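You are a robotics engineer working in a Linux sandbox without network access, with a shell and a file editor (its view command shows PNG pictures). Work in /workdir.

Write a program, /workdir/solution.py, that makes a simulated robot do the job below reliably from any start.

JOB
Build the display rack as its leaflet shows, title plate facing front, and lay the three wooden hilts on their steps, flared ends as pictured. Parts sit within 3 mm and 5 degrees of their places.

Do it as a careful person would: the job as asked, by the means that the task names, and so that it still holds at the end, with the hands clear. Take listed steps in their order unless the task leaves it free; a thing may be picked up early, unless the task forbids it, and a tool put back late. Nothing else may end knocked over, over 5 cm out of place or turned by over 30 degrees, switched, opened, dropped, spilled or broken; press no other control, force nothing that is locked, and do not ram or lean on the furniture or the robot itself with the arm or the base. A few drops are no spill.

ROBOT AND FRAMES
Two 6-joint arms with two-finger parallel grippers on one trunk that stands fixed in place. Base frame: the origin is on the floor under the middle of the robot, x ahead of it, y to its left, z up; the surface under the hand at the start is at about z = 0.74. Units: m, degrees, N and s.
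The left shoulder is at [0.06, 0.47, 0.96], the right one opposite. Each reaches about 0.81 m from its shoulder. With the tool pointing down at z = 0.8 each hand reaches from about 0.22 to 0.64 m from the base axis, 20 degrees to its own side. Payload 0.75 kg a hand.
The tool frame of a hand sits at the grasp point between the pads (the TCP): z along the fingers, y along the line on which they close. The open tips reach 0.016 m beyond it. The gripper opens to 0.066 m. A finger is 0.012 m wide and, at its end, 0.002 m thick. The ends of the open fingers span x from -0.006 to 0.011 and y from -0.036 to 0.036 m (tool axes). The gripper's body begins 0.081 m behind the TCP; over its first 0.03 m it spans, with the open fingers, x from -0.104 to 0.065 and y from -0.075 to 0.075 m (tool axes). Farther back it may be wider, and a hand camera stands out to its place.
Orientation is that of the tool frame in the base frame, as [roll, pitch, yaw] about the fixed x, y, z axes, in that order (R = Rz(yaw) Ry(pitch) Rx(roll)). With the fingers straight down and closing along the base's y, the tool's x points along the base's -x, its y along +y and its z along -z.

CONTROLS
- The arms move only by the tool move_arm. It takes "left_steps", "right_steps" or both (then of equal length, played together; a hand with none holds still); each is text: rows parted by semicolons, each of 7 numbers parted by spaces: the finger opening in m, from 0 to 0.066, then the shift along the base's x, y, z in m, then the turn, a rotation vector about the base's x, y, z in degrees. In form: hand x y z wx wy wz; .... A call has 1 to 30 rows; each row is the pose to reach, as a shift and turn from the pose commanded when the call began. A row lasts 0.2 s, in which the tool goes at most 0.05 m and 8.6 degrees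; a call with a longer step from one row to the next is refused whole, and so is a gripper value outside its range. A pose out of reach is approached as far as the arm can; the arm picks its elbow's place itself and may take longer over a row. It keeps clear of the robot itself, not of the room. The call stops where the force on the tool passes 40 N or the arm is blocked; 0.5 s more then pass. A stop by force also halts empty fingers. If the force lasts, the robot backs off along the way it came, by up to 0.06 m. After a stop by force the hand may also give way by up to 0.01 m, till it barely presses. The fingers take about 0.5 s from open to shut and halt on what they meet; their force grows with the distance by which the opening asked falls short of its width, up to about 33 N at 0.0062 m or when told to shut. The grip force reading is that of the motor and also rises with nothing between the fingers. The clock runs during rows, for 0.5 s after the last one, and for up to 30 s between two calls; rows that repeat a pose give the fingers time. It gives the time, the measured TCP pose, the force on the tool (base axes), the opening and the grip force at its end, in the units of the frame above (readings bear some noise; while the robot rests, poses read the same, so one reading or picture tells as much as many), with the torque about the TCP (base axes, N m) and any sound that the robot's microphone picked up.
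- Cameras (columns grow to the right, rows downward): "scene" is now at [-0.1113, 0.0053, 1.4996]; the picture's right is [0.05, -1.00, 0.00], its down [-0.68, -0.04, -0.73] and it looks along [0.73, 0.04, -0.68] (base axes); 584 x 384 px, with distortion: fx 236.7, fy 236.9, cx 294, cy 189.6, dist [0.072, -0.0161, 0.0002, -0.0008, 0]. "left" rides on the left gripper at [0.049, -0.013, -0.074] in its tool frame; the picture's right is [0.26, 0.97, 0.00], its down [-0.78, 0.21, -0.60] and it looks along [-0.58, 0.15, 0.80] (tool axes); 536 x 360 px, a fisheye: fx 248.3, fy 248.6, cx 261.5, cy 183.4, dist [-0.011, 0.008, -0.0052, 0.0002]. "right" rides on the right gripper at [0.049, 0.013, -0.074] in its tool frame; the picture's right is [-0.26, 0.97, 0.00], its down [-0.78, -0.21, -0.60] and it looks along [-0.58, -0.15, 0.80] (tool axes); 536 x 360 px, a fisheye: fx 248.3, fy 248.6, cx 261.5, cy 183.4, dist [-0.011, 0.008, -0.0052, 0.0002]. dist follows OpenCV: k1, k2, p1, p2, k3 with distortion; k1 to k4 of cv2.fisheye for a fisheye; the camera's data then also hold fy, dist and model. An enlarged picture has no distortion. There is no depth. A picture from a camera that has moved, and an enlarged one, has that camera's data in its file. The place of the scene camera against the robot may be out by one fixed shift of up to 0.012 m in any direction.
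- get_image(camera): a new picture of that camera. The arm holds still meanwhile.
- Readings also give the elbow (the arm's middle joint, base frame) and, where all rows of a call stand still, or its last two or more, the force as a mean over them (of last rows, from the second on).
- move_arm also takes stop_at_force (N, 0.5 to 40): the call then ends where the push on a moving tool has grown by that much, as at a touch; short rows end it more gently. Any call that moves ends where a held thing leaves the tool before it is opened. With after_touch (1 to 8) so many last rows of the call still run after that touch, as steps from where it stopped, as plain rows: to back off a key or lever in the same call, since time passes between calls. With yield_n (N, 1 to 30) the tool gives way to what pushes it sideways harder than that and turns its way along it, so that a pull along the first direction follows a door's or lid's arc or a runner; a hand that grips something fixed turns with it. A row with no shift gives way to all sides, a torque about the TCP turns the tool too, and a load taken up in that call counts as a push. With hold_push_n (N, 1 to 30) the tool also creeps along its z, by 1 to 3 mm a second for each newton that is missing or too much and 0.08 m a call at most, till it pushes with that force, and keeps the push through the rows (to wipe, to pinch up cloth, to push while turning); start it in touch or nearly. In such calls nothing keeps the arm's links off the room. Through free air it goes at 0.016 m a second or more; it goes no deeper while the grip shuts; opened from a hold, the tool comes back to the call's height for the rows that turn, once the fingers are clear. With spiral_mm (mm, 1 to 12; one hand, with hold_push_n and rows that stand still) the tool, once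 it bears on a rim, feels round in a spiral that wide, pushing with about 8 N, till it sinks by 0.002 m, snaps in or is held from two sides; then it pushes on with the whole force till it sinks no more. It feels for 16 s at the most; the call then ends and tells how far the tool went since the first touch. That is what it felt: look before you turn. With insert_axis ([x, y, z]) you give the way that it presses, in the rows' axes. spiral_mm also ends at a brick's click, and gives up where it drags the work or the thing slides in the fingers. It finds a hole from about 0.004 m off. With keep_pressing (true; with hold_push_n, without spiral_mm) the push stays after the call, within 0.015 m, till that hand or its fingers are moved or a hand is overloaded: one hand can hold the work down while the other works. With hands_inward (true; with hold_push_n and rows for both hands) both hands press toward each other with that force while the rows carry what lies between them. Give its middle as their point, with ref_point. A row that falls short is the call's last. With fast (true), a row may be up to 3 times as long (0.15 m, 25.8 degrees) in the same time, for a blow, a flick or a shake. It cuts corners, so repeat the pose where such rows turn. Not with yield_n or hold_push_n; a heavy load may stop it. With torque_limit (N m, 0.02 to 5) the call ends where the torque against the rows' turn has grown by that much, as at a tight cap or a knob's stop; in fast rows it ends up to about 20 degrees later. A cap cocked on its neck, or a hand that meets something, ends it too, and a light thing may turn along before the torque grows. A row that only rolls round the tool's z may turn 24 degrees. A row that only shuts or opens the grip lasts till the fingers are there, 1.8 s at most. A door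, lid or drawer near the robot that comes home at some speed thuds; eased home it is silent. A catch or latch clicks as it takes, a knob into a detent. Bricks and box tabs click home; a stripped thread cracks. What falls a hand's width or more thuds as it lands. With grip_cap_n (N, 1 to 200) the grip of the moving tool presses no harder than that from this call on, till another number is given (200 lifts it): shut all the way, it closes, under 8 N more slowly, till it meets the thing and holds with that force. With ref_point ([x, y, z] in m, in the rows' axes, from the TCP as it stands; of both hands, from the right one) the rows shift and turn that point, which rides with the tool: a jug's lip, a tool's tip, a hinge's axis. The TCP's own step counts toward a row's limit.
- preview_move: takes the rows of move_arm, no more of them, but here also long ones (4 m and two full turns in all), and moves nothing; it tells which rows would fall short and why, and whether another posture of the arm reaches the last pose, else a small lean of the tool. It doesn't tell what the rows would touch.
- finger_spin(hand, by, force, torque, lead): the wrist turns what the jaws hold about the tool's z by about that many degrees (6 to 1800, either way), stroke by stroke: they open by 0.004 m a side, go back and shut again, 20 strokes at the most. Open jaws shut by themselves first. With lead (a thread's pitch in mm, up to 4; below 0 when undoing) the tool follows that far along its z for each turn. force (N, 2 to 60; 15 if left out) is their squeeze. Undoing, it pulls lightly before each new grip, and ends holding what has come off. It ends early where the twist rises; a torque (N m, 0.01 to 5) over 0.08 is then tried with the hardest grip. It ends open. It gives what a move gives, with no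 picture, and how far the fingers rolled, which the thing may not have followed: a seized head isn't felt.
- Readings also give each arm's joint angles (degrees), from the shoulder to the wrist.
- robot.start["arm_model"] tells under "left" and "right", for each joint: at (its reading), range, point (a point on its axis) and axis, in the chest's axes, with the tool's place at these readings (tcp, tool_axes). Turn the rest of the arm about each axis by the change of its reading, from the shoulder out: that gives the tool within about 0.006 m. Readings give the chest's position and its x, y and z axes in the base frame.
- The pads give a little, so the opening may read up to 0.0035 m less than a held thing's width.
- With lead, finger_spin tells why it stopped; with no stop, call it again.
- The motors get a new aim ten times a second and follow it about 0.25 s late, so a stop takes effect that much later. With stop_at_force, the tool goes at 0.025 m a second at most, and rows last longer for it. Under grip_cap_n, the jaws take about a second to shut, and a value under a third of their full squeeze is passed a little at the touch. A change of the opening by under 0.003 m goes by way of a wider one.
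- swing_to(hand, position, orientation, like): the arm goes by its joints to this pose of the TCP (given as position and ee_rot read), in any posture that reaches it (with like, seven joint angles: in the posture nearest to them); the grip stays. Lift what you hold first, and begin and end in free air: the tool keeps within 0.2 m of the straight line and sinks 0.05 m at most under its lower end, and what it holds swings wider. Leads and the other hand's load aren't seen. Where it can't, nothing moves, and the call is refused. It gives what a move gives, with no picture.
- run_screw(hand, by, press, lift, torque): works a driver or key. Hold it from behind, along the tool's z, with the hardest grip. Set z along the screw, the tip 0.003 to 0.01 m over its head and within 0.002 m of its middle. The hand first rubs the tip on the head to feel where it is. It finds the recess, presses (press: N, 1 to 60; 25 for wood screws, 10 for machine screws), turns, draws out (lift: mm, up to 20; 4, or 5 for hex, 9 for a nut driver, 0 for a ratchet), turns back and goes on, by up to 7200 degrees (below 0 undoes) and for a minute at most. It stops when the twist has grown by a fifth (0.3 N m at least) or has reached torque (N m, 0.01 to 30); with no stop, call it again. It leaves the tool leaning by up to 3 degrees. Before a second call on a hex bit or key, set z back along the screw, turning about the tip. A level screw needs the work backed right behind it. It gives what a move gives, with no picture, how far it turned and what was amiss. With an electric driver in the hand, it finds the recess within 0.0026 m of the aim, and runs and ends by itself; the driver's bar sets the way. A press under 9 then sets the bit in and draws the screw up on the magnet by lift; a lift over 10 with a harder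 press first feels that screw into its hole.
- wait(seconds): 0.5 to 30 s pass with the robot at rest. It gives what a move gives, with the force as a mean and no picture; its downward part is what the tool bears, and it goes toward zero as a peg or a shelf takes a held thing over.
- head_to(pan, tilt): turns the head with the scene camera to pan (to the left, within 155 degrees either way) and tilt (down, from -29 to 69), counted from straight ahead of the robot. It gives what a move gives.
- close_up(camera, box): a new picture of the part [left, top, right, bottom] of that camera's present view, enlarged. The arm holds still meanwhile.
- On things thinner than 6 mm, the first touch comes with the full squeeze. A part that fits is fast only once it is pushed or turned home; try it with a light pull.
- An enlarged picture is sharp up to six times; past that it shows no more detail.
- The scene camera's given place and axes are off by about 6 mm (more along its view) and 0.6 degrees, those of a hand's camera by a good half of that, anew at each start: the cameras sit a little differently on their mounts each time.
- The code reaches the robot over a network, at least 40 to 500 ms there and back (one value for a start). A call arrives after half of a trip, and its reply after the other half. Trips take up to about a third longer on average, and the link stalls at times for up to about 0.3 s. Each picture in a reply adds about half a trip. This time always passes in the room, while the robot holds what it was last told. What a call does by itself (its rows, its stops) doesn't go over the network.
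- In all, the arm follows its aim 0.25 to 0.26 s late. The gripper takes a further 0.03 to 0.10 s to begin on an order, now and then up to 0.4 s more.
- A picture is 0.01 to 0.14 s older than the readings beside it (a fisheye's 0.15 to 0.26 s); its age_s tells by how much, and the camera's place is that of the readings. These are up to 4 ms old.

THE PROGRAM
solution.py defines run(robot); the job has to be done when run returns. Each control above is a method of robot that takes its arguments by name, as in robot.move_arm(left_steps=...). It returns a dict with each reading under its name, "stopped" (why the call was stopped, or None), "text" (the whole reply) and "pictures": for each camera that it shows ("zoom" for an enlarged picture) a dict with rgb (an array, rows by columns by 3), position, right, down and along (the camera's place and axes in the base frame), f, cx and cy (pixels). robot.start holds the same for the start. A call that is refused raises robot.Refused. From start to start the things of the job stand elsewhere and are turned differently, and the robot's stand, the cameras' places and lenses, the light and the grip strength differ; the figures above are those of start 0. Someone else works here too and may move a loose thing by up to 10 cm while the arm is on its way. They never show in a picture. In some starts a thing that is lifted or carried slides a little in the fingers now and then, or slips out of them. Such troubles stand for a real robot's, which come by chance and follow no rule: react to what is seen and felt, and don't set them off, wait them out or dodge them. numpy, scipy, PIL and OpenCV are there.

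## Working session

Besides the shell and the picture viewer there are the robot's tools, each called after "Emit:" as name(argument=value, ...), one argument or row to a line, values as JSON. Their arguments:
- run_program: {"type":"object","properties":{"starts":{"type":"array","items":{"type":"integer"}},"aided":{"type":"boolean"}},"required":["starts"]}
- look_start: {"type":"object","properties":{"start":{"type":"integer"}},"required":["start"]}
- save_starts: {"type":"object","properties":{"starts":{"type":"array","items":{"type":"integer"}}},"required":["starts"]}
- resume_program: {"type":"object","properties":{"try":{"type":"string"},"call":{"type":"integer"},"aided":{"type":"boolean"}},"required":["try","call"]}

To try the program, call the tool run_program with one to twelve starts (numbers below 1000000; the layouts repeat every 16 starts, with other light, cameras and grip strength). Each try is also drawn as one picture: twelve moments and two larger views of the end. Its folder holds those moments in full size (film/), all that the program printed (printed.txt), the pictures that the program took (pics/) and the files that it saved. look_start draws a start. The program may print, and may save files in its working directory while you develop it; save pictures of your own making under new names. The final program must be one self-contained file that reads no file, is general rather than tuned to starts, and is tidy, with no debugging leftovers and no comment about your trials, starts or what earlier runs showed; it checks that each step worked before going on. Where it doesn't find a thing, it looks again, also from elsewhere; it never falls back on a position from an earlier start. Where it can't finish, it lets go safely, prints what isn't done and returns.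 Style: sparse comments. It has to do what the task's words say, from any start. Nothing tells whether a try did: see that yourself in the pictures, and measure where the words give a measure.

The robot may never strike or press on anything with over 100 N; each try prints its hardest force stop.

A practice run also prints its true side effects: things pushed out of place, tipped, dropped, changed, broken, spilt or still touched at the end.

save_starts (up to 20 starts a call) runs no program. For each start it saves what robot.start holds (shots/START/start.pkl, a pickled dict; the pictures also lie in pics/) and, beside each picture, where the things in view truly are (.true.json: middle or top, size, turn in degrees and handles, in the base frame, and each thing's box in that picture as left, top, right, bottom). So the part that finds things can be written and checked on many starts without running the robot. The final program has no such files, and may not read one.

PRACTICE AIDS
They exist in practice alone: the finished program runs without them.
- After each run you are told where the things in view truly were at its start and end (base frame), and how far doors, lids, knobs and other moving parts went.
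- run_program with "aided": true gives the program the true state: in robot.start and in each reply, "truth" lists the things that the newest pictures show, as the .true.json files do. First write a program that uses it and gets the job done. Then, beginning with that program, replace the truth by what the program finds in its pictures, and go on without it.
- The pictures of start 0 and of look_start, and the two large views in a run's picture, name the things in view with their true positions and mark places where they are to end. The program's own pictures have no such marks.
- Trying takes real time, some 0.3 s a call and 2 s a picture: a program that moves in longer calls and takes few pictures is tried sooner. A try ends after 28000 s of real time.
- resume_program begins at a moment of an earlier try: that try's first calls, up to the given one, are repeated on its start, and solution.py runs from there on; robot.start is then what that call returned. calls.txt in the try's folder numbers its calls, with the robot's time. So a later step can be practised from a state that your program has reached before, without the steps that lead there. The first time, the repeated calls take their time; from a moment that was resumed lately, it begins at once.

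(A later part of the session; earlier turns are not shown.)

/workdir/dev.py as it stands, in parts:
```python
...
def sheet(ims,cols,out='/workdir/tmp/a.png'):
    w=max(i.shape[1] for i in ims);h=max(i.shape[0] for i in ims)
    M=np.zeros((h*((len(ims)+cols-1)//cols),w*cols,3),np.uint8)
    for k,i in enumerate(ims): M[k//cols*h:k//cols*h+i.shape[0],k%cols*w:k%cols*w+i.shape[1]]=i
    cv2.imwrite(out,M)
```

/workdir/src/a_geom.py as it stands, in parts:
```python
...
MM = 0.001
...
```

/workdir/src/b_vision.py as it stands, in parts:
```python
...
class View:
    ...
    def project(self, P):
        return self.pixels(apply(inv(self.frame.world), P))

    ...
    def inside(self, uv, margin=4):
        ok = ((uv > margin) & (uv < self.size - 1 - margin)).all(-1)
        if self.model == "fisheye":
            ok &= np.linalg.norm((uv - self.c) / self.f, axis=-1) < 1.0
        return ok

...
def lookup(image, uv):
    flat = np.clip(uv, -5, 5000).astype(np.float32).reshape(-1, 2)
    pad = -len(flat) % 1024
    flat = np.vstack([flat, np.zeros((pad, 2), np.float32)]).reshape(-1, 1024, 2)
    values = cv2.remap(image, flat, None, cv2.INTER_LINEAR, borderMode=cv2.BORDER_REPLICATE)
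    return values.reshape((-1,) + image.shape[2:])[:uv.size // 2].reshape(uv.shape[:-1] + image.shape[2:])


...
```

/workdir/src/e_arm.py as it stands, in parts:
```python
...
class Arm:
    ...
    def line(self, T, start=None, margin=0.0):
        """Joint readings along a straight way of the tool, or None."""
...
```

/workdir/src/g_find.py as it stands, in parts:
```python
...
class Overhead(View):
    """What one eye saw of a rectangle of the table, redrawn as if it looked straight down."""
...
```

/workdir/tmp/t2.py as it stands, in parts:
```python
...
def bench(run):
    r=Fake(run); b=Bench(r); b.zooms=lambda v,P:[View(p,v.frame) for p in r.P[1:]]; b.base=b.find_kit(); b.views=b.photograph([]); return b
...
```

```bash
cd /workdir && cat > tmp/m1.py <<'E'
import sys; sys.path.insert(0,'tmp')
from t2 import *
ims=[]
for run in sorted(glob.glob('runs/015_*')):
    n=int(run.split('start')[1]); b=bench(run)
    o=Overhead(b.views,(-0.28,-0.58),(0.36,0.58),0.002); im=o.rgb.astype(np.uint8)[...,::-1].copy()
    # mat mask by colour
    d=np.abs(np.log((o.image+6)/(b.views[0].mat+6))); d=np.log((o.image+6)/(b.views[0].mat+6)); d=np.abs(d-d.mean(-1,keepdims=True)).max(-1)<0.06
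    G=o.ground*1000; cols=(G[0,:,0]>-170)&(G[0,:,0]<140); prof=d[:,cols].mean(1); ys=G[:,0,1][prof>0.45]
    rows=np.abs(G[:,0,1])<400; px=d[rows].mean(0); xs=G[0,:,0][px>0.35]
    print(n%16,'y',ys.min().round(),ys.max().round(),'x',xs.min().round(),xs.max().round())
    for y in(-425,419.6): v=int((0.58-y/1000)/0.002); cv2.line(im,(0,v),(40,v),(0,0,255))
    ims.append(cv2.resize(im,None,fx=0.75,fy=0.75))
sheet(ims,6)
E
rm -f tmp/a.png; ./py tmp/m1.py
```

```text
0 y -438.0 416.0 x -238.0 336.0
1 y -438.0 386.0 x -240.0 336.0
2 y -438.0 416.0 x -176.0 336.0
3 y -438.0 416.0 x -280.0 336.0
4 y -438.0 346.0 x -238.0 334.0
5 y -438.0 358.0 x -240.0 276.0
7 y -438.0 416.0 x -240.0 336.0
9 y -440.0 416.0 x -280.0 228.0
11 y -438.0 360.0 x -280.0 334.0
12 y -438.0 378.0 x -238.0 336.0
14 y -438.0 358.0 x -240.0 334.0
15 y -438.0 416.0 x -276.0 336.0
```

View /workdir/tmp/a.png

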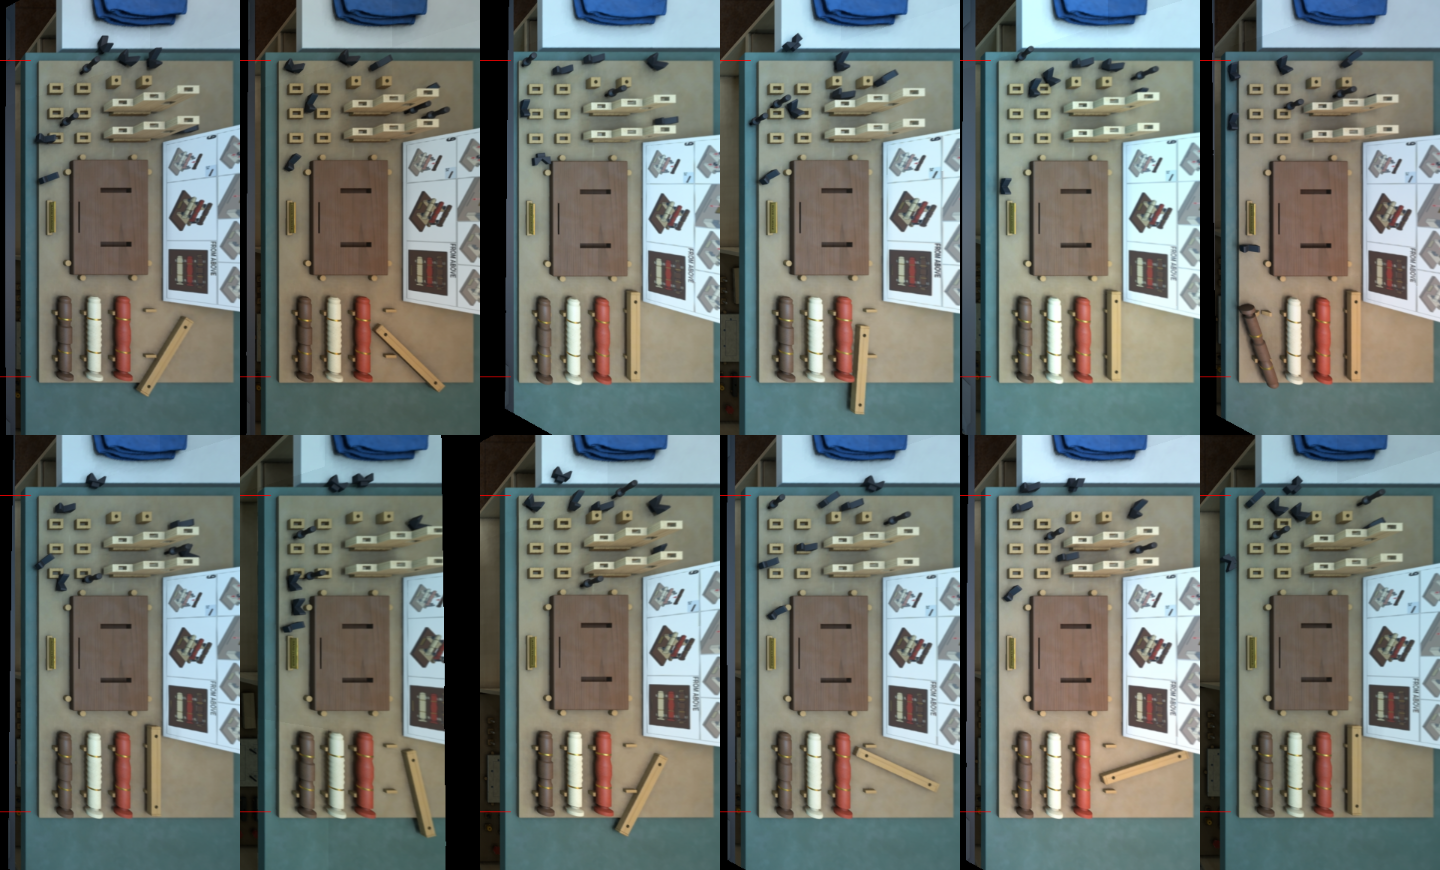

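```bash
cd /workdir && cat > tmp/m2.py <<'E'
import sys; sys.path.insert(0,'tmp')
from t2 import *
def edge(views,P0,along,across,n=40):
    out=[]
    s=np.arange(-8,8.01,0.1)
    for v in views:
        P=(np.array(P0)+np.linspace(0,1,n)[:,None,None]*np.array(along)+s[None,:,None]*np.array(across))*MM
        uv=v.project(P); ok=v.inside(uv).all(1)
        if ok.sum()>5:
            p=np.median(lookup(v.image,uv[ok]),0); g=np.linalg.norm(np.gradient(p,axis=0),axis=1); g=np.convolve(g,np.ones(7),'same'); out.append(round(s[g.argmax()],1))
    return out
for run in sorted(glob.glob('runs/015_*'))[:6]:
    b=bench(run); print(edge(b.views,[200,-439,0],[120,0,0],[0,1,0]),edge(b.views,[337,-420,0],[0,100,0],[1,0,0]),edge(b.views,[220,419.6,0],[100,0,0],[0,1,0]))
E
./py tmp/m2.py
```

```text
[np.float64(-0.1), np.float64(-0.0)] [np.float64(4.9), np.float64(4.0)] [np.float64(-0.9), np.float64(-0.7)]
[np.float64(0.3), np.float64(0.1)] [np.float64(4.7), np.float64(4.7)] [np.float64(-0.6), np.float64(-0.8)]
[np.float64(-0.6)] [np.float64(4.8), np.float64(4.9)] [np.float64(-0.5), np.float64(-0.5)]
[np.float64(-0.1), np.float64(0.3)] [np.float64(4.4), np.float64(4.7)] [np.float64(-0.8), np.float64(-0.8)]
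[np.float64(-0.6), np.float64(-0.3)] [np.float64(4.4), np.float64(5.5)] [np.float64(-0.6), np.float64(-0.8)]
[np.float64(-0.2)] [np.float64(5.0), np.float64(4.1)] [np.float64(-0.5), np.float64(-0.6)]
```

```bash
cd /workdir && ls && wc -l src/*.py && cat tmp/ed.py && wc -l tmp/e.py && cat mk.py && cat build.py
```

```text
build.py
bun.py
bundle.py
calib.pkl
cams.pkl
dev.py
errfit.py
errmodel.py
exp
explib.py
fitgeo.py
geo.json
mk.py
mont.py
pics
plot.py
py
rect0.py
runs
shots
solution.py
src
start0
tmp
  294 src/a_geom.py
  291 src/b_vision.py
   78 src/c_kin.py
  134 src/d_parts.py
  272 src/e_arm.py
  110 src/f_kinds.py
  230 src/g_find.py
  274 src/h_plan.py
  406 src/i_job.py
 2089 total
def sub(f,a,b,n=1):
    p='/workdir/'+f; s=open(p).read()
    assert s.count(a)>=1,('missing',f,a[:60])
    assert n!=1 or s.count(a)==1,('twice',f,a[:60])
    open(p,'w').write(s.replace(a,b))
def cut(f,start,end,new):
    p='/workdir/'+f; s=open(p).read(); i=s.index(start); j=s.index(end,i+1) if end else len(s)
    open(p,'w').write(s[:i]+new+s[j:])
192 tmp/e.py
"""./py mk.py [stop=NAME] [resume=RUN:CALL] [extra files]: debug build"""
import sys,glob,pickle,base64,zlib
s=''.join(open(f).read() for f in sorted(glob.glob('/workdir/src/*.py')))+open('/workdir/exp/debug.py').read()
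for a in sys.argv[1:]:
    if a.startswith('stop='): s+='\nSTOP_AFTER=%r\n'%a[5:]
    elif a.startswith('resume='):
        run,call=a[7:].split(':'); S=pickle.load(open('/workdir/runs/%s/states.pkl'%run,'rb'))
        s+='\nimport base64,zlib\nRESUME=pickle.loads(zlib.decompress(base64.b64decode(%r)))\n'%base64.b64encode(zlib.compress(pickle.dumps(dict(start=S['start'],state=S[int(call)],call=int(call)))))
    else: s+=open(a).read()
compile(s,'solution.py','exec'); open('/workdir/solution.py','w').write(s)
import sys,glob
parts=[open(f).read() for f in sorted(glob.glob('/workdir/src/*.py'))]+[open(f).read() for f in sys.argv[1:]]
open('/workdir/solution.py','w').write(''.join(parts))
compile(''.join(parts),'solution.py','exec')
```

```bash
cd /workdir && cat tmp/e.py
```

```text
from ed import *
sub('src/d_parts.py','(-177.3, 300), (-425, 419.6)','(-177.3, 342), (-439.5, 419.4)')
sub('src/d_parts.py','    s = Shape().box((-116, 116), (-12, 12), (-6.8, 6.8), 0.6, foot=1)\n',
'''    s = Shape().faceted([(i * (114 + d), j * (12 - d), k * (6.8 - d))
                         for i, j, k, d in itertools.product(SIDES, SIDES, SIDES, (0, 2))], 0.5)
''')
sub('src/a_geom.py','''        ends = [hull.points[np.intersect1d(hull.simplices[i], hull.simplices[j])]
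                for i, near in enumerate(hull.neighbors) for j in near
                if i < j and hull.equations[i, :3] @ hull.equations[j, :3] < 0.999]
        skin = np.vstack([np.linspace(a, b, 2 + int(np.linalg.norm(a - b) / pitch)) for a, b in ends])
''','''        normals = hull.equations[:, :3]
        self.ridges = [(*hull.points[np.intersect1d(hull.simplices[i], hull.simplices[j])], normals[i], normals[j])
                       for i, near in enumerate(hull.neighbors) for j in near if i < j and normals[i] @ normals[j] < 0.999]
        skin = np.vstack([np.linspace(a, b, 2 + int(np.linalg.norm(a - b) / pitch)) for a, b, _, _ in self.ridges])
''')
sub('src/a_geom.py','''    def box(self,''','''    def faceted(self, points, bevel):
        for a, b, n1, n2 in self.solid(points).solids[-1].ridges:
            self.edge(a / MM, b / MM, n1, n2, bevel)
        return self

    def box(self,''')
cut('src/e_arm.py','    def inch(','    def grip(','''    def inch(self, point, targets, way):
        """Takes a point that rides with the tool through places nearby and returns where it is due.

        The command only shifts, since any turn of it makes the tool waver, and the joints' play is allowed for.
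        """
        rng, aims, T = np.random.default_rng(0), [], self.chain.fk(self.aim)
        motion, band = self.motion(self.q, point)[:3], self.lead(self.q, 1) - self.lead(self.q, 0)
        rates = np.linalg.inv(self.chain.jacobian(self.aim))[:, :3] @ T[:3, :3].T
        for target in targets:
            plain = best = (target - point) @ self.base[:3, :3]
            for width in (1.5, 0.6, 0.2, 0.05):
                shifts = np.vstack([best, rng.normal(best, width * MM, (300, 3))])
                pull = self.way * band + shifts @ rates.T
                due = point + (pull - np.clip(pull, -band, band)) @ motion.T
                miss = (due - target) @ (np.eye(3) - 0.7 * np.outer(way, way))
                k = np.argmin((miss ** 2).sum(1) + 0.01 * ((shifts - plain) ** 2).sum(1))
                best = shifts[k]
            T, point, self.way = shifted(T, best), due[k], np.clip(pull[k] / band, -1, 1)
            aims.append(min(self.chain.solutions(T, -0.05), key=lambda q: np.abs(q - self.aim).sum()))
        self.send(aims)
        return point

''')
cut('src/c_kin.py','    def ik(','    def from_reading','')
sub('src/e_arm.py','''        self.force = self.base[:3, :3] @ reply[self.name + "_contact_force"]\n''','')
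sub('src/a_geom.py','from scipy.linalg import block_diag\nfrom scipy.optimize import lsq_linear\n','')
cut('src/i_job.py','    def enter(','    def set_in(','''    def enter(self, arm, goal):
        """Tries until the nose is in the hole, aiming where the misses so far make it likeliest."""
        part, way = arm.held, goal.way
        steps = np.arange(-2.4, 2.5, 0.2)
        places = np.array([a * EX + b * np.cross(way, EX) for a in steps for b in steps])
        catch = 0.6 * np.exp(-0.5 * (np.linalg.norm(places[:, None] - places, axis=2) / 0.6) ** 2)
        belief = (1 + (places ** 2).sum(1) / 0.3) ** -2
        u = self.slant(arm, goal) * goal.leaves
        for _ in range(12):
            aim = places[np.argmax(catch @ belief)]

            def stop(mm):
                return goal.before(mm, (aim + u * max(mm - 1, 0)) * MM)

            arm.glide(arm.tool_for(stop(15 if goal.leaves else 12)), touching=True)
            arm.glide(arm.tool_for(stop(7.5)), 0.15, rest=1)
            self.look_at_held(arm, goal.hosts)
            if part.merit < 0.35:
                raise Trouble("the %s can't be seen in the fingers" % part.name)
            if gap(part.world, goal.world)[1] > goal.skew:
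                continue
            nose = apply(part.world, goal.nose)
            for stage in ([4.5], [2]) + goal.probes:
                due = arm.inch(nose, [apply(stop(mm), goal.nose) for mm in stage], way)
                miss = apply(part.world, goal.nose) - due
                nose = due + 0.55 * miss if stage[-1] > 0 else due
                if stage[-1] == 2 and np.linalg.norm(np.cross(nose - apply(stop(2), goal.nose), way)) > 1.2 * MM:
                    break
                if stage[-1] < 0 and -miss @ way > goal.give:
                    belief = belief * (1 - catch[np.argmin(np.linalg.norm(places - aim, axis=1))])
                    break
            else:
                return
        raise Trouble("the %s doesn't go in" % part.name)

    def press_home(self, arm, goal):
        for push in (4, 6, 8):
            self.move_by(arm, goal.way * (goal.error(arm.held.world)[0] + push) * MM, speed=0.1, touching=True)
            arm.relax()
            self.look_at_held(arm, goal.hosts)
            if goal.error(arm.held.world)[0] < 1.5:
                return True
        return False

    def slide_home(self, arm, goal):
        """Goes on by stretches, looking after each, so as not to drag the hosts along."""
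        part = arm.held
        for _ in range(12):
            self.look_at_held(arm, goal.hosts)
            short = goal.error(part.world)[0]
            if abs(short) < goal.tolerance:
                break
            if abs(short) > 6:
                left = np.sign(short) * max(abs(short) - 30, 3)
                arm.glide(arm.tool_for(shifted(goal.world, -goal.way * left * MM)), 0.15, touching=True)
            else:
                self.move_by(arm, goal.way * short * MM, speed=0.1, rest=1, touching=True)
        return True

''')
sub('src/i_job.py','            if self.drive_home(arm, goal):','            if (self.press_home if goal.firm else self.slide_home)(arm, goal):')
sub('src/h_plan.py','    way, firm, leaves = -EZ, True, True\n','    way, firm, leaves = -EZ, True, True\n    probes, give, skew = ([0.2, -2, -4.5],), 2.8 * MM, 1.2\n')
sub('src/h_plan.py','    way, firm = EY, False\n','    way, firm = EY, False\n    probes, give = ([0.2, -2, -4], [-6.5], [-9], [-12]), 1.9 * MM\n')
sub('src/h_plan.py','''        self.uprights, self.first, self.leaves = uprights, first, first is None
''','''        self.uprights, self.first, self.leaves = uprights, first, first is None
        self.tolerance, self.skew = (0.4, 3) if first else (2, 1.2)
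''')
cut('src/h_plan.py','    def placing(','        def exact(low, S, _):','''    def placing(self, arm, grasp, turns=None):
        """The cost of setting the part in with this grasp, and which of its like turns to use."""
        goal, seat, high = self.goal, self.goal.world, self.goal.before(16)
        options = []
        for S in turns or self.kind.turns:
            T = seat @ S @ grasp.T
            eye = T @ arm.mount
            sight = apply(inv(eye), apply(seat, goal.nose))
            cost = strain(arm, T) if (np.abs(sight[:2]) < sight[2] * np.array([1.1, 0.65])).all() else NEVER
            if cost < NEVER:
                cost = max(cost, strain(arm, high @ S @ grasp.T)) + 0.1 * strain(arm, backed(T, 30))
                cost += 1.5 * (1 - abs(eye[:3, :3] @ unit(sight) @ goal.way)) ** 2 + (np.linalg.norm(sight) / 0.16) ** 2
                options.append((grasp.cost + cost + 3 * max(eye[2, 2] + 0.3, 0), S))

''')
cut('src/h_plan.py','        def sliding(',None,'''        best = (NEVER, None)
        for passes in range(3):
            def total(low, option, bound):
                cost, arm, part, grasp, S, engaged = option
                rest = self.placing(arm, grasp, [S]) if engaged else self.onward(arm, grasp, passes, bound - cost)
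                return cost + rest[0], option

            bounded = [(o[0] + (HANDOVER + 1 + 0.5 * o[3].cost / max(passes, 1)) * passes, o) for o in options]
            best = min(best, cheapest(bounded, total, best[0], most=(2000, 25, 6)[passes]), key=lambda plan: plan[0])
        if not options:
            raise Trouble("no hand gets at the %s" % self.kind.name)
        _, arm, part, grasp, S, _ = best[1] or min(options, key=lambda o: o[0] + o[3].cost)
        return arm, part, grasp.turned(S)
''')
cut('src/i_job.py','    def put_down(','        def exact(cost, X, _):','''    def put_down(self, arm, goal):
        """Lays what the hand holds on a free spot, turned much as it is needed, to be found and taken anew."""
        part, kind, obstacles = arm.held, arm.held.kind, self.obstacles(arm)
        shoulder, options = apply(arm.base, arm.chain.shoulder), []
        for down, yaw in itertools.product(kind.downs[:2], range(0, 360, 30)):
            down = min((part.world[:3, :3] @ S[:3, :3] @ unit(down) for S in kind.turns), key=lambda d: d[2])
            R = align(down, -EZ) @ part.world[:3, :3]
            rest = kind.resting(rot(EZ, yaw + np.degrees(np.arctan2(R[0, 1], R[1, 1]))) @ R)
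            turn = min(gap(rest @ S, goal.world)[1] for S in kind.turns) / 30 + between(down, -EZ) / 60
            for spot in grid((-0.17, -0.43), (0.3, 0.41), 0.04):
                X = shifted(rest, spot + 3 * MM * EZ)
                far = (np.linalg.norm((spot - shoulder)[:2]) - 0.44) / 0.08
                if abs(far) < 3 and obstacles.clearance([(shifted(X, 7 * MM * EZ), kind.shape)], 5 * MM, 4 * MM) > 4 * MM:
                    options.append((turn + far ** 2 + strain(arm, arm.tool_for(X)) + strain(arm, arm.tool_for(shifted(X, 0.05 * EZ))), X))

''')
sub('src/i_job.py','return self.put_down(arm)','return self.put_down(arm, goal)')
sub('src/i_job.py','def recover(self, give_up):','def recover(self, goal, give_up):')
sub('src/i_job.py','                self.put_down(arm)\n','                self.put_down(arm, goal)\n')
sub('src/i_job.py','self.recover(troubles % 2 == 0)','self.recover(goal, troubles % 2 == 0)')
sub('src/i_job.py','if arm.held and give_up:','if arm.held and give_up and goal.engaged(arm.held):\n                self.let_go(arm)\n            if arm.held and give_up:')
# debug
cut('exp/debug.py','@patch(Arm)\ndef inch','@patch(Job)\ndef hand_over','''@patch(Arm)
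def inch(old,self,point,targets,way):
    j=JOB[0]; g=j.goal; due=old(self,point,targets,way); N=lambda p:g.error(shifted(g.world,p-apply(g.world,g.nose)))
    e=g.error(self.held.world); ew=N(targets[-1]); ed=N(due); h=ew[0]-g.depth
    j.pushes+=len(targets)>1; j.tries+=abs(h-4.5)<0.01
    say('   %s %d h %.1f->%.1f aim %s plan %s err %s rot %s F %s'%('PUSH' if h<0 else 'inch',j.robot.n,h,e[0]-g.depth,ew[1].round(1),(ed[1]-ew[1]).round(1),(e[1]-ew[1]).round(2),diff(g.world,self.held.world)[3:].round(1),np.round(j.robot.last[self.name+'_contact_force'])))
    return due
@patch(Job)
def press_home(old,self,arm,goal):
    r=old(self,arm,goal); say('   home',self.robot.n,r,diff(goal.world,arm.held.world),'w %.1f'%arm.width); return r
@patch(Job)
def slide_home(old,self,arm,goal):
    r=old(self,arm,goal); say('   home',self.robot.n,r,diff(goal.world,arm.held.world),'w %.1f'%arm.width); return r
''')
sub('exp/debug.py',"def put_down(old,self,arm): say(' put_down',self.robot.n); SUM.append('PUT'); old(self,arm)","def put_down(old,self,*a): say(' put_down',self.robot.n); SUM.append('PUT'); old(self,*a)")
sub('exp/debug.py',"    robot=Wrap(robot,RESUME['call'] if RESUME else 0); t=time.time()","    global RESUME\n    if RESUME: RESUME=min(RESUME,key=lambda r:abs(r['time']-robot.start['time']))\n    robot=Wrap(robot,RESUME['call'] if RESUME else 0); t=time.time(); robot.t=robot.start['time']")
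sub('exp/debug.py',"    STATES[self.robot.n]=snapshot(self);","    STATES[self.robot.n]=dict(snapshot(self),time=self.robot.t);")
cut('mk.py',"        run,call=","    else:","""        R=[]
        for x in a[7:].split(','):
            run,call=x.split(':'); S=pickle.load(open('/workdir/runs/%s/states.pkl'%run,'rb')); t=[float(l.split()[1]) for l in open('/workdir/runs/%s/calls.txt'%run) if l.split()[0]==call][0]
            R.append(dict(start=S['start'],state=S[int(call)],call=int(call),time=t))
        s+='\\nimport base64,zlib\\nRESUME=pickle.loads(zlib.decompress(base64.b64decode(%r)))\\n'%base64.b64encode(zlib.compress(pickle.dumps(R)))
""")
sub('tmp/sim.py',"q=s.ch[side].ik(T,s.q[side],-0.01)","q=min(s.ch[side].solutions(T,-0.01),key=lambda q:np.abs(q-s.q[side]).sum(),default=None)")
sub('tmp/sim.py',"Arm.lead=lambda s,q,w:s.bias","Arm.lead=lambda s,q,w:s.bias+1e-9*np.asarray(w)")
sub('tmp/sim.py',"        except Trouble as e: print('FAILED',e,LINE); break","        except Trouble as e: print('FAILED',e,LINE); break\n        if g.name==os.environ.get('STOP'): j.goals[:]=j.goals[:j.goals.index(g)+1]")
sub('tmp/sim.py',"def search(s,k): raise Trouble('lost')","def search(s,k):\n    p=PUT.pop(); LINE.append('PUT %s'%(p.centre*1000).round()); s.bench.parts.append(Part(k,shifted(p.world,-EZ*(p.shape.points@p.world[2,:3]+p.world[2,3]).min()),FLAT))\nPUT=[]; _put=Job.put_down\ndef put(s,arm,g): p=arm.held; _put(s,arm,g); search(s,p.kind) if not PUT.append(p) else 0\nJob.put_down=put")
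```

```bash
cd /workdir && cp -r src tmp/src_before_e && cp exp/debug.py tmp/debug_before_e.py && cp mk.py tmp/mk_before_e.py && cp tmp/sim.py tmp/sim_before_e.py && cat py && ./py tmp/e.py && ./py build.py && wc -l src/*.py && cat src/a_geom.py
```

```text
#!/bin/sh
cd /workdir; OMP_NUM_THREADS=1 OPENBLAS_NUM_THREADS=1 PYTHONPATH=/workdir:$PYTHONPATH exec python3 "$@"
  297 src/a_geom.py
  291 src/b_vision.py
   74 src/c_kin.py
  135 src/d_parts.py
  284 src/e_arm.py
  110 src/f_kinds.py
  230 src/g_find.py
  273 src/h_plan.py
  421 src/i_job.py
 2115 total
import copy
import functools
import itertools

import cv2
import numpy as np
from scipy.spatial import ConvexHull
from scipy.spatial.transform import Rotation

MM = 0.001
EX, EY, EZ = np.eye(3)


# ---------------------------------------------------------------- poses

def unit(v):
    v = np.asarray(v, float)
    return v / np.maximum(np.linalg.norm(v, axis=-1, keepdims=True), 1e-12)


def rotv(v):
    return cv2.Rodrigues(np.asarray(v, float))[0]


def rot(axis, degrees):
    return rotv(unit(axis) * np.radians(degrees))


def logr(R):
    return Rotation.from_matrix(R).as_rotvec()


def angle(R):
    return np.degrees(np.arccos(np.clip((np.trace(R[:3, :3]) - 1) / 2, -1, 1)))


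def between(a, b):
    return np.degrees(np.arccos(np.clip(unit(a) @ unit(b), -1, 1)))


def align(a, b):
    c = np.cross(a, b)
    return rot(c, between(a, b)) if np.linalg.norm(c) > 1e-9 else np.eye(3)


def pose(p=(0, 0, 0), R=None):
    T = np.eye(4)
    T[:3, 3] = p
    if R is not None:
        T[:3, :3] = R
    return T


def at(x, y, z, yaw=0):
    return pose(np.array([x, y, z]) * MM, rot(EZ, yaw))


def inv(T):
    return pose(-T[:3, :3].T @ T[:3, 3], T[:3, :3].T)


def apply(T, P):
    return np.asarray(P) @ T[:3, :3].T + T[:3, 3]


def shifted(T, d):
    return pose(T[:3, 3] + d, T[:3, :3])


def nudge(T, d):
    return T @ pose(d[:3], rotv(d[3:]))


def offset(A, B):
    D = inv(A) @ B
    return np.r_[D[:3, 3], logr(D[:3, :3])]


def gap(A, B):
    return np.linalg.norm(A[:3, 3] - B[:3, 3]), angle(A[:3, :3].T @ B[:3, :3])


def blend(A, B, s):
    return pose(A[:3, 3] + s * (B[:3, 3] - A[:3, 3]), rotv(s * logr(B[:3, :3] @ A[:3, :3].T)) @ A[:3, :3])


def spread(mm, degrees):
    return np.r_[np.broadcast_to(mm, 3) * MM, np.radians(np.broadcast_to(degrees, 3))]


# ---------------------------------------------------------------- shapes

class Convex:
    def __init__(self, points):
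        hull = ConvexHull(points)
        self.points = np.asarray(points)[hull.vertices]
        planes = np.unique(np.round(hull.equations, 6), axis=0)
        self.n, self.d = planes[:, :3], planes[:, 3]
        self.centre = (self.points.min(0) + self.points.max(0)) / 2
        self.radius = np.linalg.norm(self.points - self.centre, axis=1).max()
        pitch = max(2.5 * MM, self.radius / 14)
        normals = hull.equations[:, :3]
        self.ridges = [(*hull.points[np.intersect1d(hull.simplices[i], hull.simplices[j])], normals[i], normals[j])
                       for i, near in enumerate(hull.neighbors) for j in near if i < j and normals[i] @ normals[j] < 0.999]
        skin = np.vstack([np.linspace(a, b, 2 + int(np.linalg.norm(a - b) / pitch)) for a, b, _, _ in self.ridges])
        self.skin = np.unique(np.round(skin, 5), axis=0)

    def moved(self, T):
        other = copy.copy(self)
        other.n = self.n @ T[:3, :3].T
        other.d = self.d - other.n @ T[:3, 3]
        other.centre, other.skin = apply(T, self.centre), apply(T, self.skin)
        return other

    def distance(self, P):
        return (P @ self.n.T + self.d).max(-1)

    def blocks(self, eye, P, grow):
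        ray = P - eye
        s = np.clip(ray @ (self.centre - eye) / (ray * ray).sum(1), 0, 1)
        near = np.linalg.norm(eye + s[:, None] * ray - self.centre, axis=1) < self.radius + 2 * abs(grow)
        if near.any():
            rate = ray[near] @ self.n.T
            rate[np.abs(rate) < 1e-12] = 1e-12
            t = (grow - self.d - self.n @ eye) / rate
            enter = np.where(rate < 0, t, 0).max(1)
            leave = np.where(rate > 0, t, 1).min(1)
            near[near] = np.maximum(enter, 0) < np.minimum(leave, 1)
        return near


class Shape:
    """Edges to look for and convex solids that hide them. Built in mm, kept in m."""

    def __init__(self, tone=0):
        self.tone = tone
        self.rows, self.cones, self.solids, self.groups = [], [], [], 0
        self._table = None

    def edge(self, a, b, n1, n2, bevel=0.0, weight=1.0, sign=0, outline=False, same=False):
        self.groups += not same
        self.rows.append(np.r_[np.multiply(a, MM), np.multiply(b, MM), n1, n2, bevel * MM, weight, sign,
                               outline, self.groups])
        return self

    @property
    def table(self):
        if self._table is None:
            self._table = np.array(self.rows).reshape(-1, 17)
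        return self._table

    @property
    def points(self):
        return np.vstack([s.points for s in self.solids])

    def solid(self, points):
        self.solids.append(Convex(np.asarray(points, float) * MM))
        return self

    def block(self, x, y, z):
        return self.solid(list(itertools.product(x, y, z)))

    def faceted(self, points, bevel):
        for a, b, n1, n2 in self.solid(points).solids[-1].ridges:
            self.edge(a / MM, b / MM, n1, n2, bevel)
        return self

    def box(self, x, y, z, bevel=0.0, foot=0.0, weight=1.0):
        ends = (x, y, z)
        for k in range(3):
            i, j = (k + 1) % 3, (k + 2) % 3
            for a, b in itertools.product((0, 1), (0, 1)):
                p = np.zeros((2, 3))
                p[:, k], p[:, i], p[:, j] = ends[k], ends[i][a], ends[j][b]
                w = foot if p[:, 2].max() == z[0] else 1
                if w:
                    self.edge(*p, np.eye(3)[i] * (2 * a - 1), np.eye(3)[j] * (2 * b - 1), bevel, w * weight)
        return self.block(x, y, z)

    def slab(self, outline, half, bevel=0.0, skip=()):
        """An anticlockwise outline in x, z drawn out along y."""
        p = np.array(outline, float)
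        side = unit(np.roll(p, -1, 0) - p)
        normal = np.c_[side[:, 1], np.zeros(len(p)), -side[:, 0]]
        for i in range(len(p)):
            j = (i + 1) % len(p)
            if i not in skip:
                for s in (-1, 1):
                    self.edge([p[i, 0], s * half, p[i, 1]], [p[j, 0], s * half, p[j, 1]], normal[i], s * EY, bevel)
            convex = side[i, 0] * side[j, 1] - side[i, 1] * side[j, 0] > 0
            if convex or not (i in skip or j in skip):
                self.edge([p[j, 0], -half, p[j, 1]], [p[j, 0], half, p[j, 1]], normal[i], normal[j],
                          bevel * convex, 1 if convex else 0.5)
        return self

    def rim(self, corners, normal, weight=1.0, sign=0, curved=False):
        """The mouth of a hole; sign 1 says that the hole is the darker side."""
        c = np.array(corners, float)
        for i, (a, b) in enumerate(zip(c, np.roll(c, -1, 0))):
            inward = unit(np.cross(normal, b - a))
            inward *= np.sign(inward @ (c.mean(0) - a))
            self.edge(a, b, normal, inward, -1, weight, sign, same=curved and i % 4 > 0)
        return self

    def slot(self, x, y, z, length, width, sign=1):
        return self.rim([[x + i * length / 2, y + j * width / 2, z]
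                         for i, j in ((-1, -1), (1, -1), (1, 1), (-1, 1))], EZ, sign=sign)

    def bore(self, x, y, z, radius, up=1):
        a = np.arange(16) * np.pi / 8
        r = radius * 1.013
        return self.rim(np.c_[x + r * np.cos(a), y + r * np.sin(a), np.full(16, z)], up * EZ, sign=1, curved=True)

    def turned(self, profile, x=0.0, y=0.0, creases=(), body=None, outline=True):
        """A profile of (z, radius) points turned about an axis along z."""
        p = np.array(profile, float)
        side = unit(np.diff(p, axis=0))
        normal = np.c_[-side[:, 1], side[:, 0]]
        a = np.arange(25) * np.pi / 12
        ring = np.c_[np.cos(a), np.sin(a), np.zeros(25)]
        centre = np.array([x, y, 0.0])
        for i in range(len(p) - 1) if outline else ():
            if abs(side[i, 0]) > 0.3:
                self.groups += 2
                self.cones.append((centre * MM, p[i] * MM, p[i + 1] * MM, normal[i], self.groups))
            if i and side[i - 1, 0] * side[i, 1] - side[i - 1, 1] * side[i, 0] < -0.3 or i in creases:
                c = centre + p[i, 0] * EZ + ring * p[i, 1] * 1.006
                for k in range(24):
                    out = unit(ring[k] + ring[k + 1])
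                    self.edge(c[k], c[k + 1], *(n[0] * EZ + n[1] * out for n in normal[i - 1:i + 1]),
                              outline=i not in creases, same=k % 6 > 0)
        for piece in body or [profile]:
            self.solid([centre + z * EZ + r * e for z, r in piece for e in ring[:24:2]])
        return self

    def edges(self, eye):
        """Rows of a, b, outward, weight, sign, group of the edges that face the eye."""
        e = self.table
        a, b, n1, n2 = e[:, 0:3], e[:, 3:6], e[:, 6:9], e[:, 9:12]
        bevel, weight, sign, outline, group = e[:, 12:].T
        sight = unit(eye - (a + b) / 2)
        f1, f2 = (n1 * sight).sum(1), (n2 * sight).sum(1)
        hole = bevel < 0
        contour = ~hole & (np.minimum(f1, f2) < 0.04)
        keep = np.where(hole, f1 > 0.12, (np.maximum(f1, f2) > 0.05) & (contour | (outline == 0)))
        mid = unit(n1 + n2)
        across = unit(np.cross(b - a, sight))
        across *= np.sign((across * mid).sum(1))[:, None]
        out = np.where(contour[:, None], across, mid)
        move = np.maximum(bevel, 0)[:, None] * (out - mid / np.maximum((mid * n1).sum(1), 0.3)[:, None])
        out = np.where(hole[:, None], -n2, out)
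        sign = np.where(contour, self.tone, sign)
        weight = weight * np.where(contour | hole, 1, 0.6)
        rows = [np.c_[a + move, b + move, out, weight, sign, group][keep]]
        for centre, p, q, n, group in self.cones:
            v = eye - centre
            c = (n[1] * p[1] + n[0] * (p[0] - v[2])) / (n[1] * np.hypot(v[0], v[1]) + 1e-12)
            for k in (0, 1) if abs(c) < 0.97 else ():
                phi = np.arctan2(v[1], v[0]) + (2 * k - 1) * np.arccos(c)
                d = np.array([np.cos(phi), np.sin(phi), 0])
                rows.append(np.r_[centre + p[0] * EZ + p[1] * d, centre + q[0] * EZ + q[1] * d,
                                  n[0] * EZ + n[1] * d, 1, self.tone, group - k][None])
        return np.vstack(rows)


class Obstacles:
    def __init__(self, solids):
        self.solids = solids
        self.n = np.vstack([s.n for s in solids])
        self.d = np.concatenate([s.d for s in solids])
        self.first = np.cumsum([0] + [len(s.d) for s in solids[:-1]])

    def clearance(self, placed, enough=30 * MM, floor=-1.0):
        """The least distance to shapes at poses, or about so; gives up below the floor."""
        for T, shape in placed:
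            for solid in shape.solids:
                rough = np.maximum.reduceat(self.n @ apply(T, solid.centre) + self.d, self.first) - solid.radius
                near = np.flatnonzero(rough < enough)
                mine = solid.moved(T) if len(near) else None
                for i in near[np.argsort(rough[near])]:
                    other = self.solids[i]
                    if mine.distance(other.centre) - other.radius < enough:
                        enough = min(enough, other.distance(mine.skin).min(), mine.distance(other.skin).min())
                        if enough < floor:
                            return enough
        return enough


def solids_of(placed):
    return [solid.moved(T) for T, shape in placed for solid in shape.solids]


def carried(sigma, X):
    """The covariance of a pose at X in a frame whose own pose has that spread."""
    A = np.kron(np.eye(2), X[:3, :3].T)
    A[:3, 3:] = X[:3, :3].T @ np.cross(np.eye(3), X[:3, 3]).T
    return A @ np.diag(np.square(sigma)) @ A.T
```

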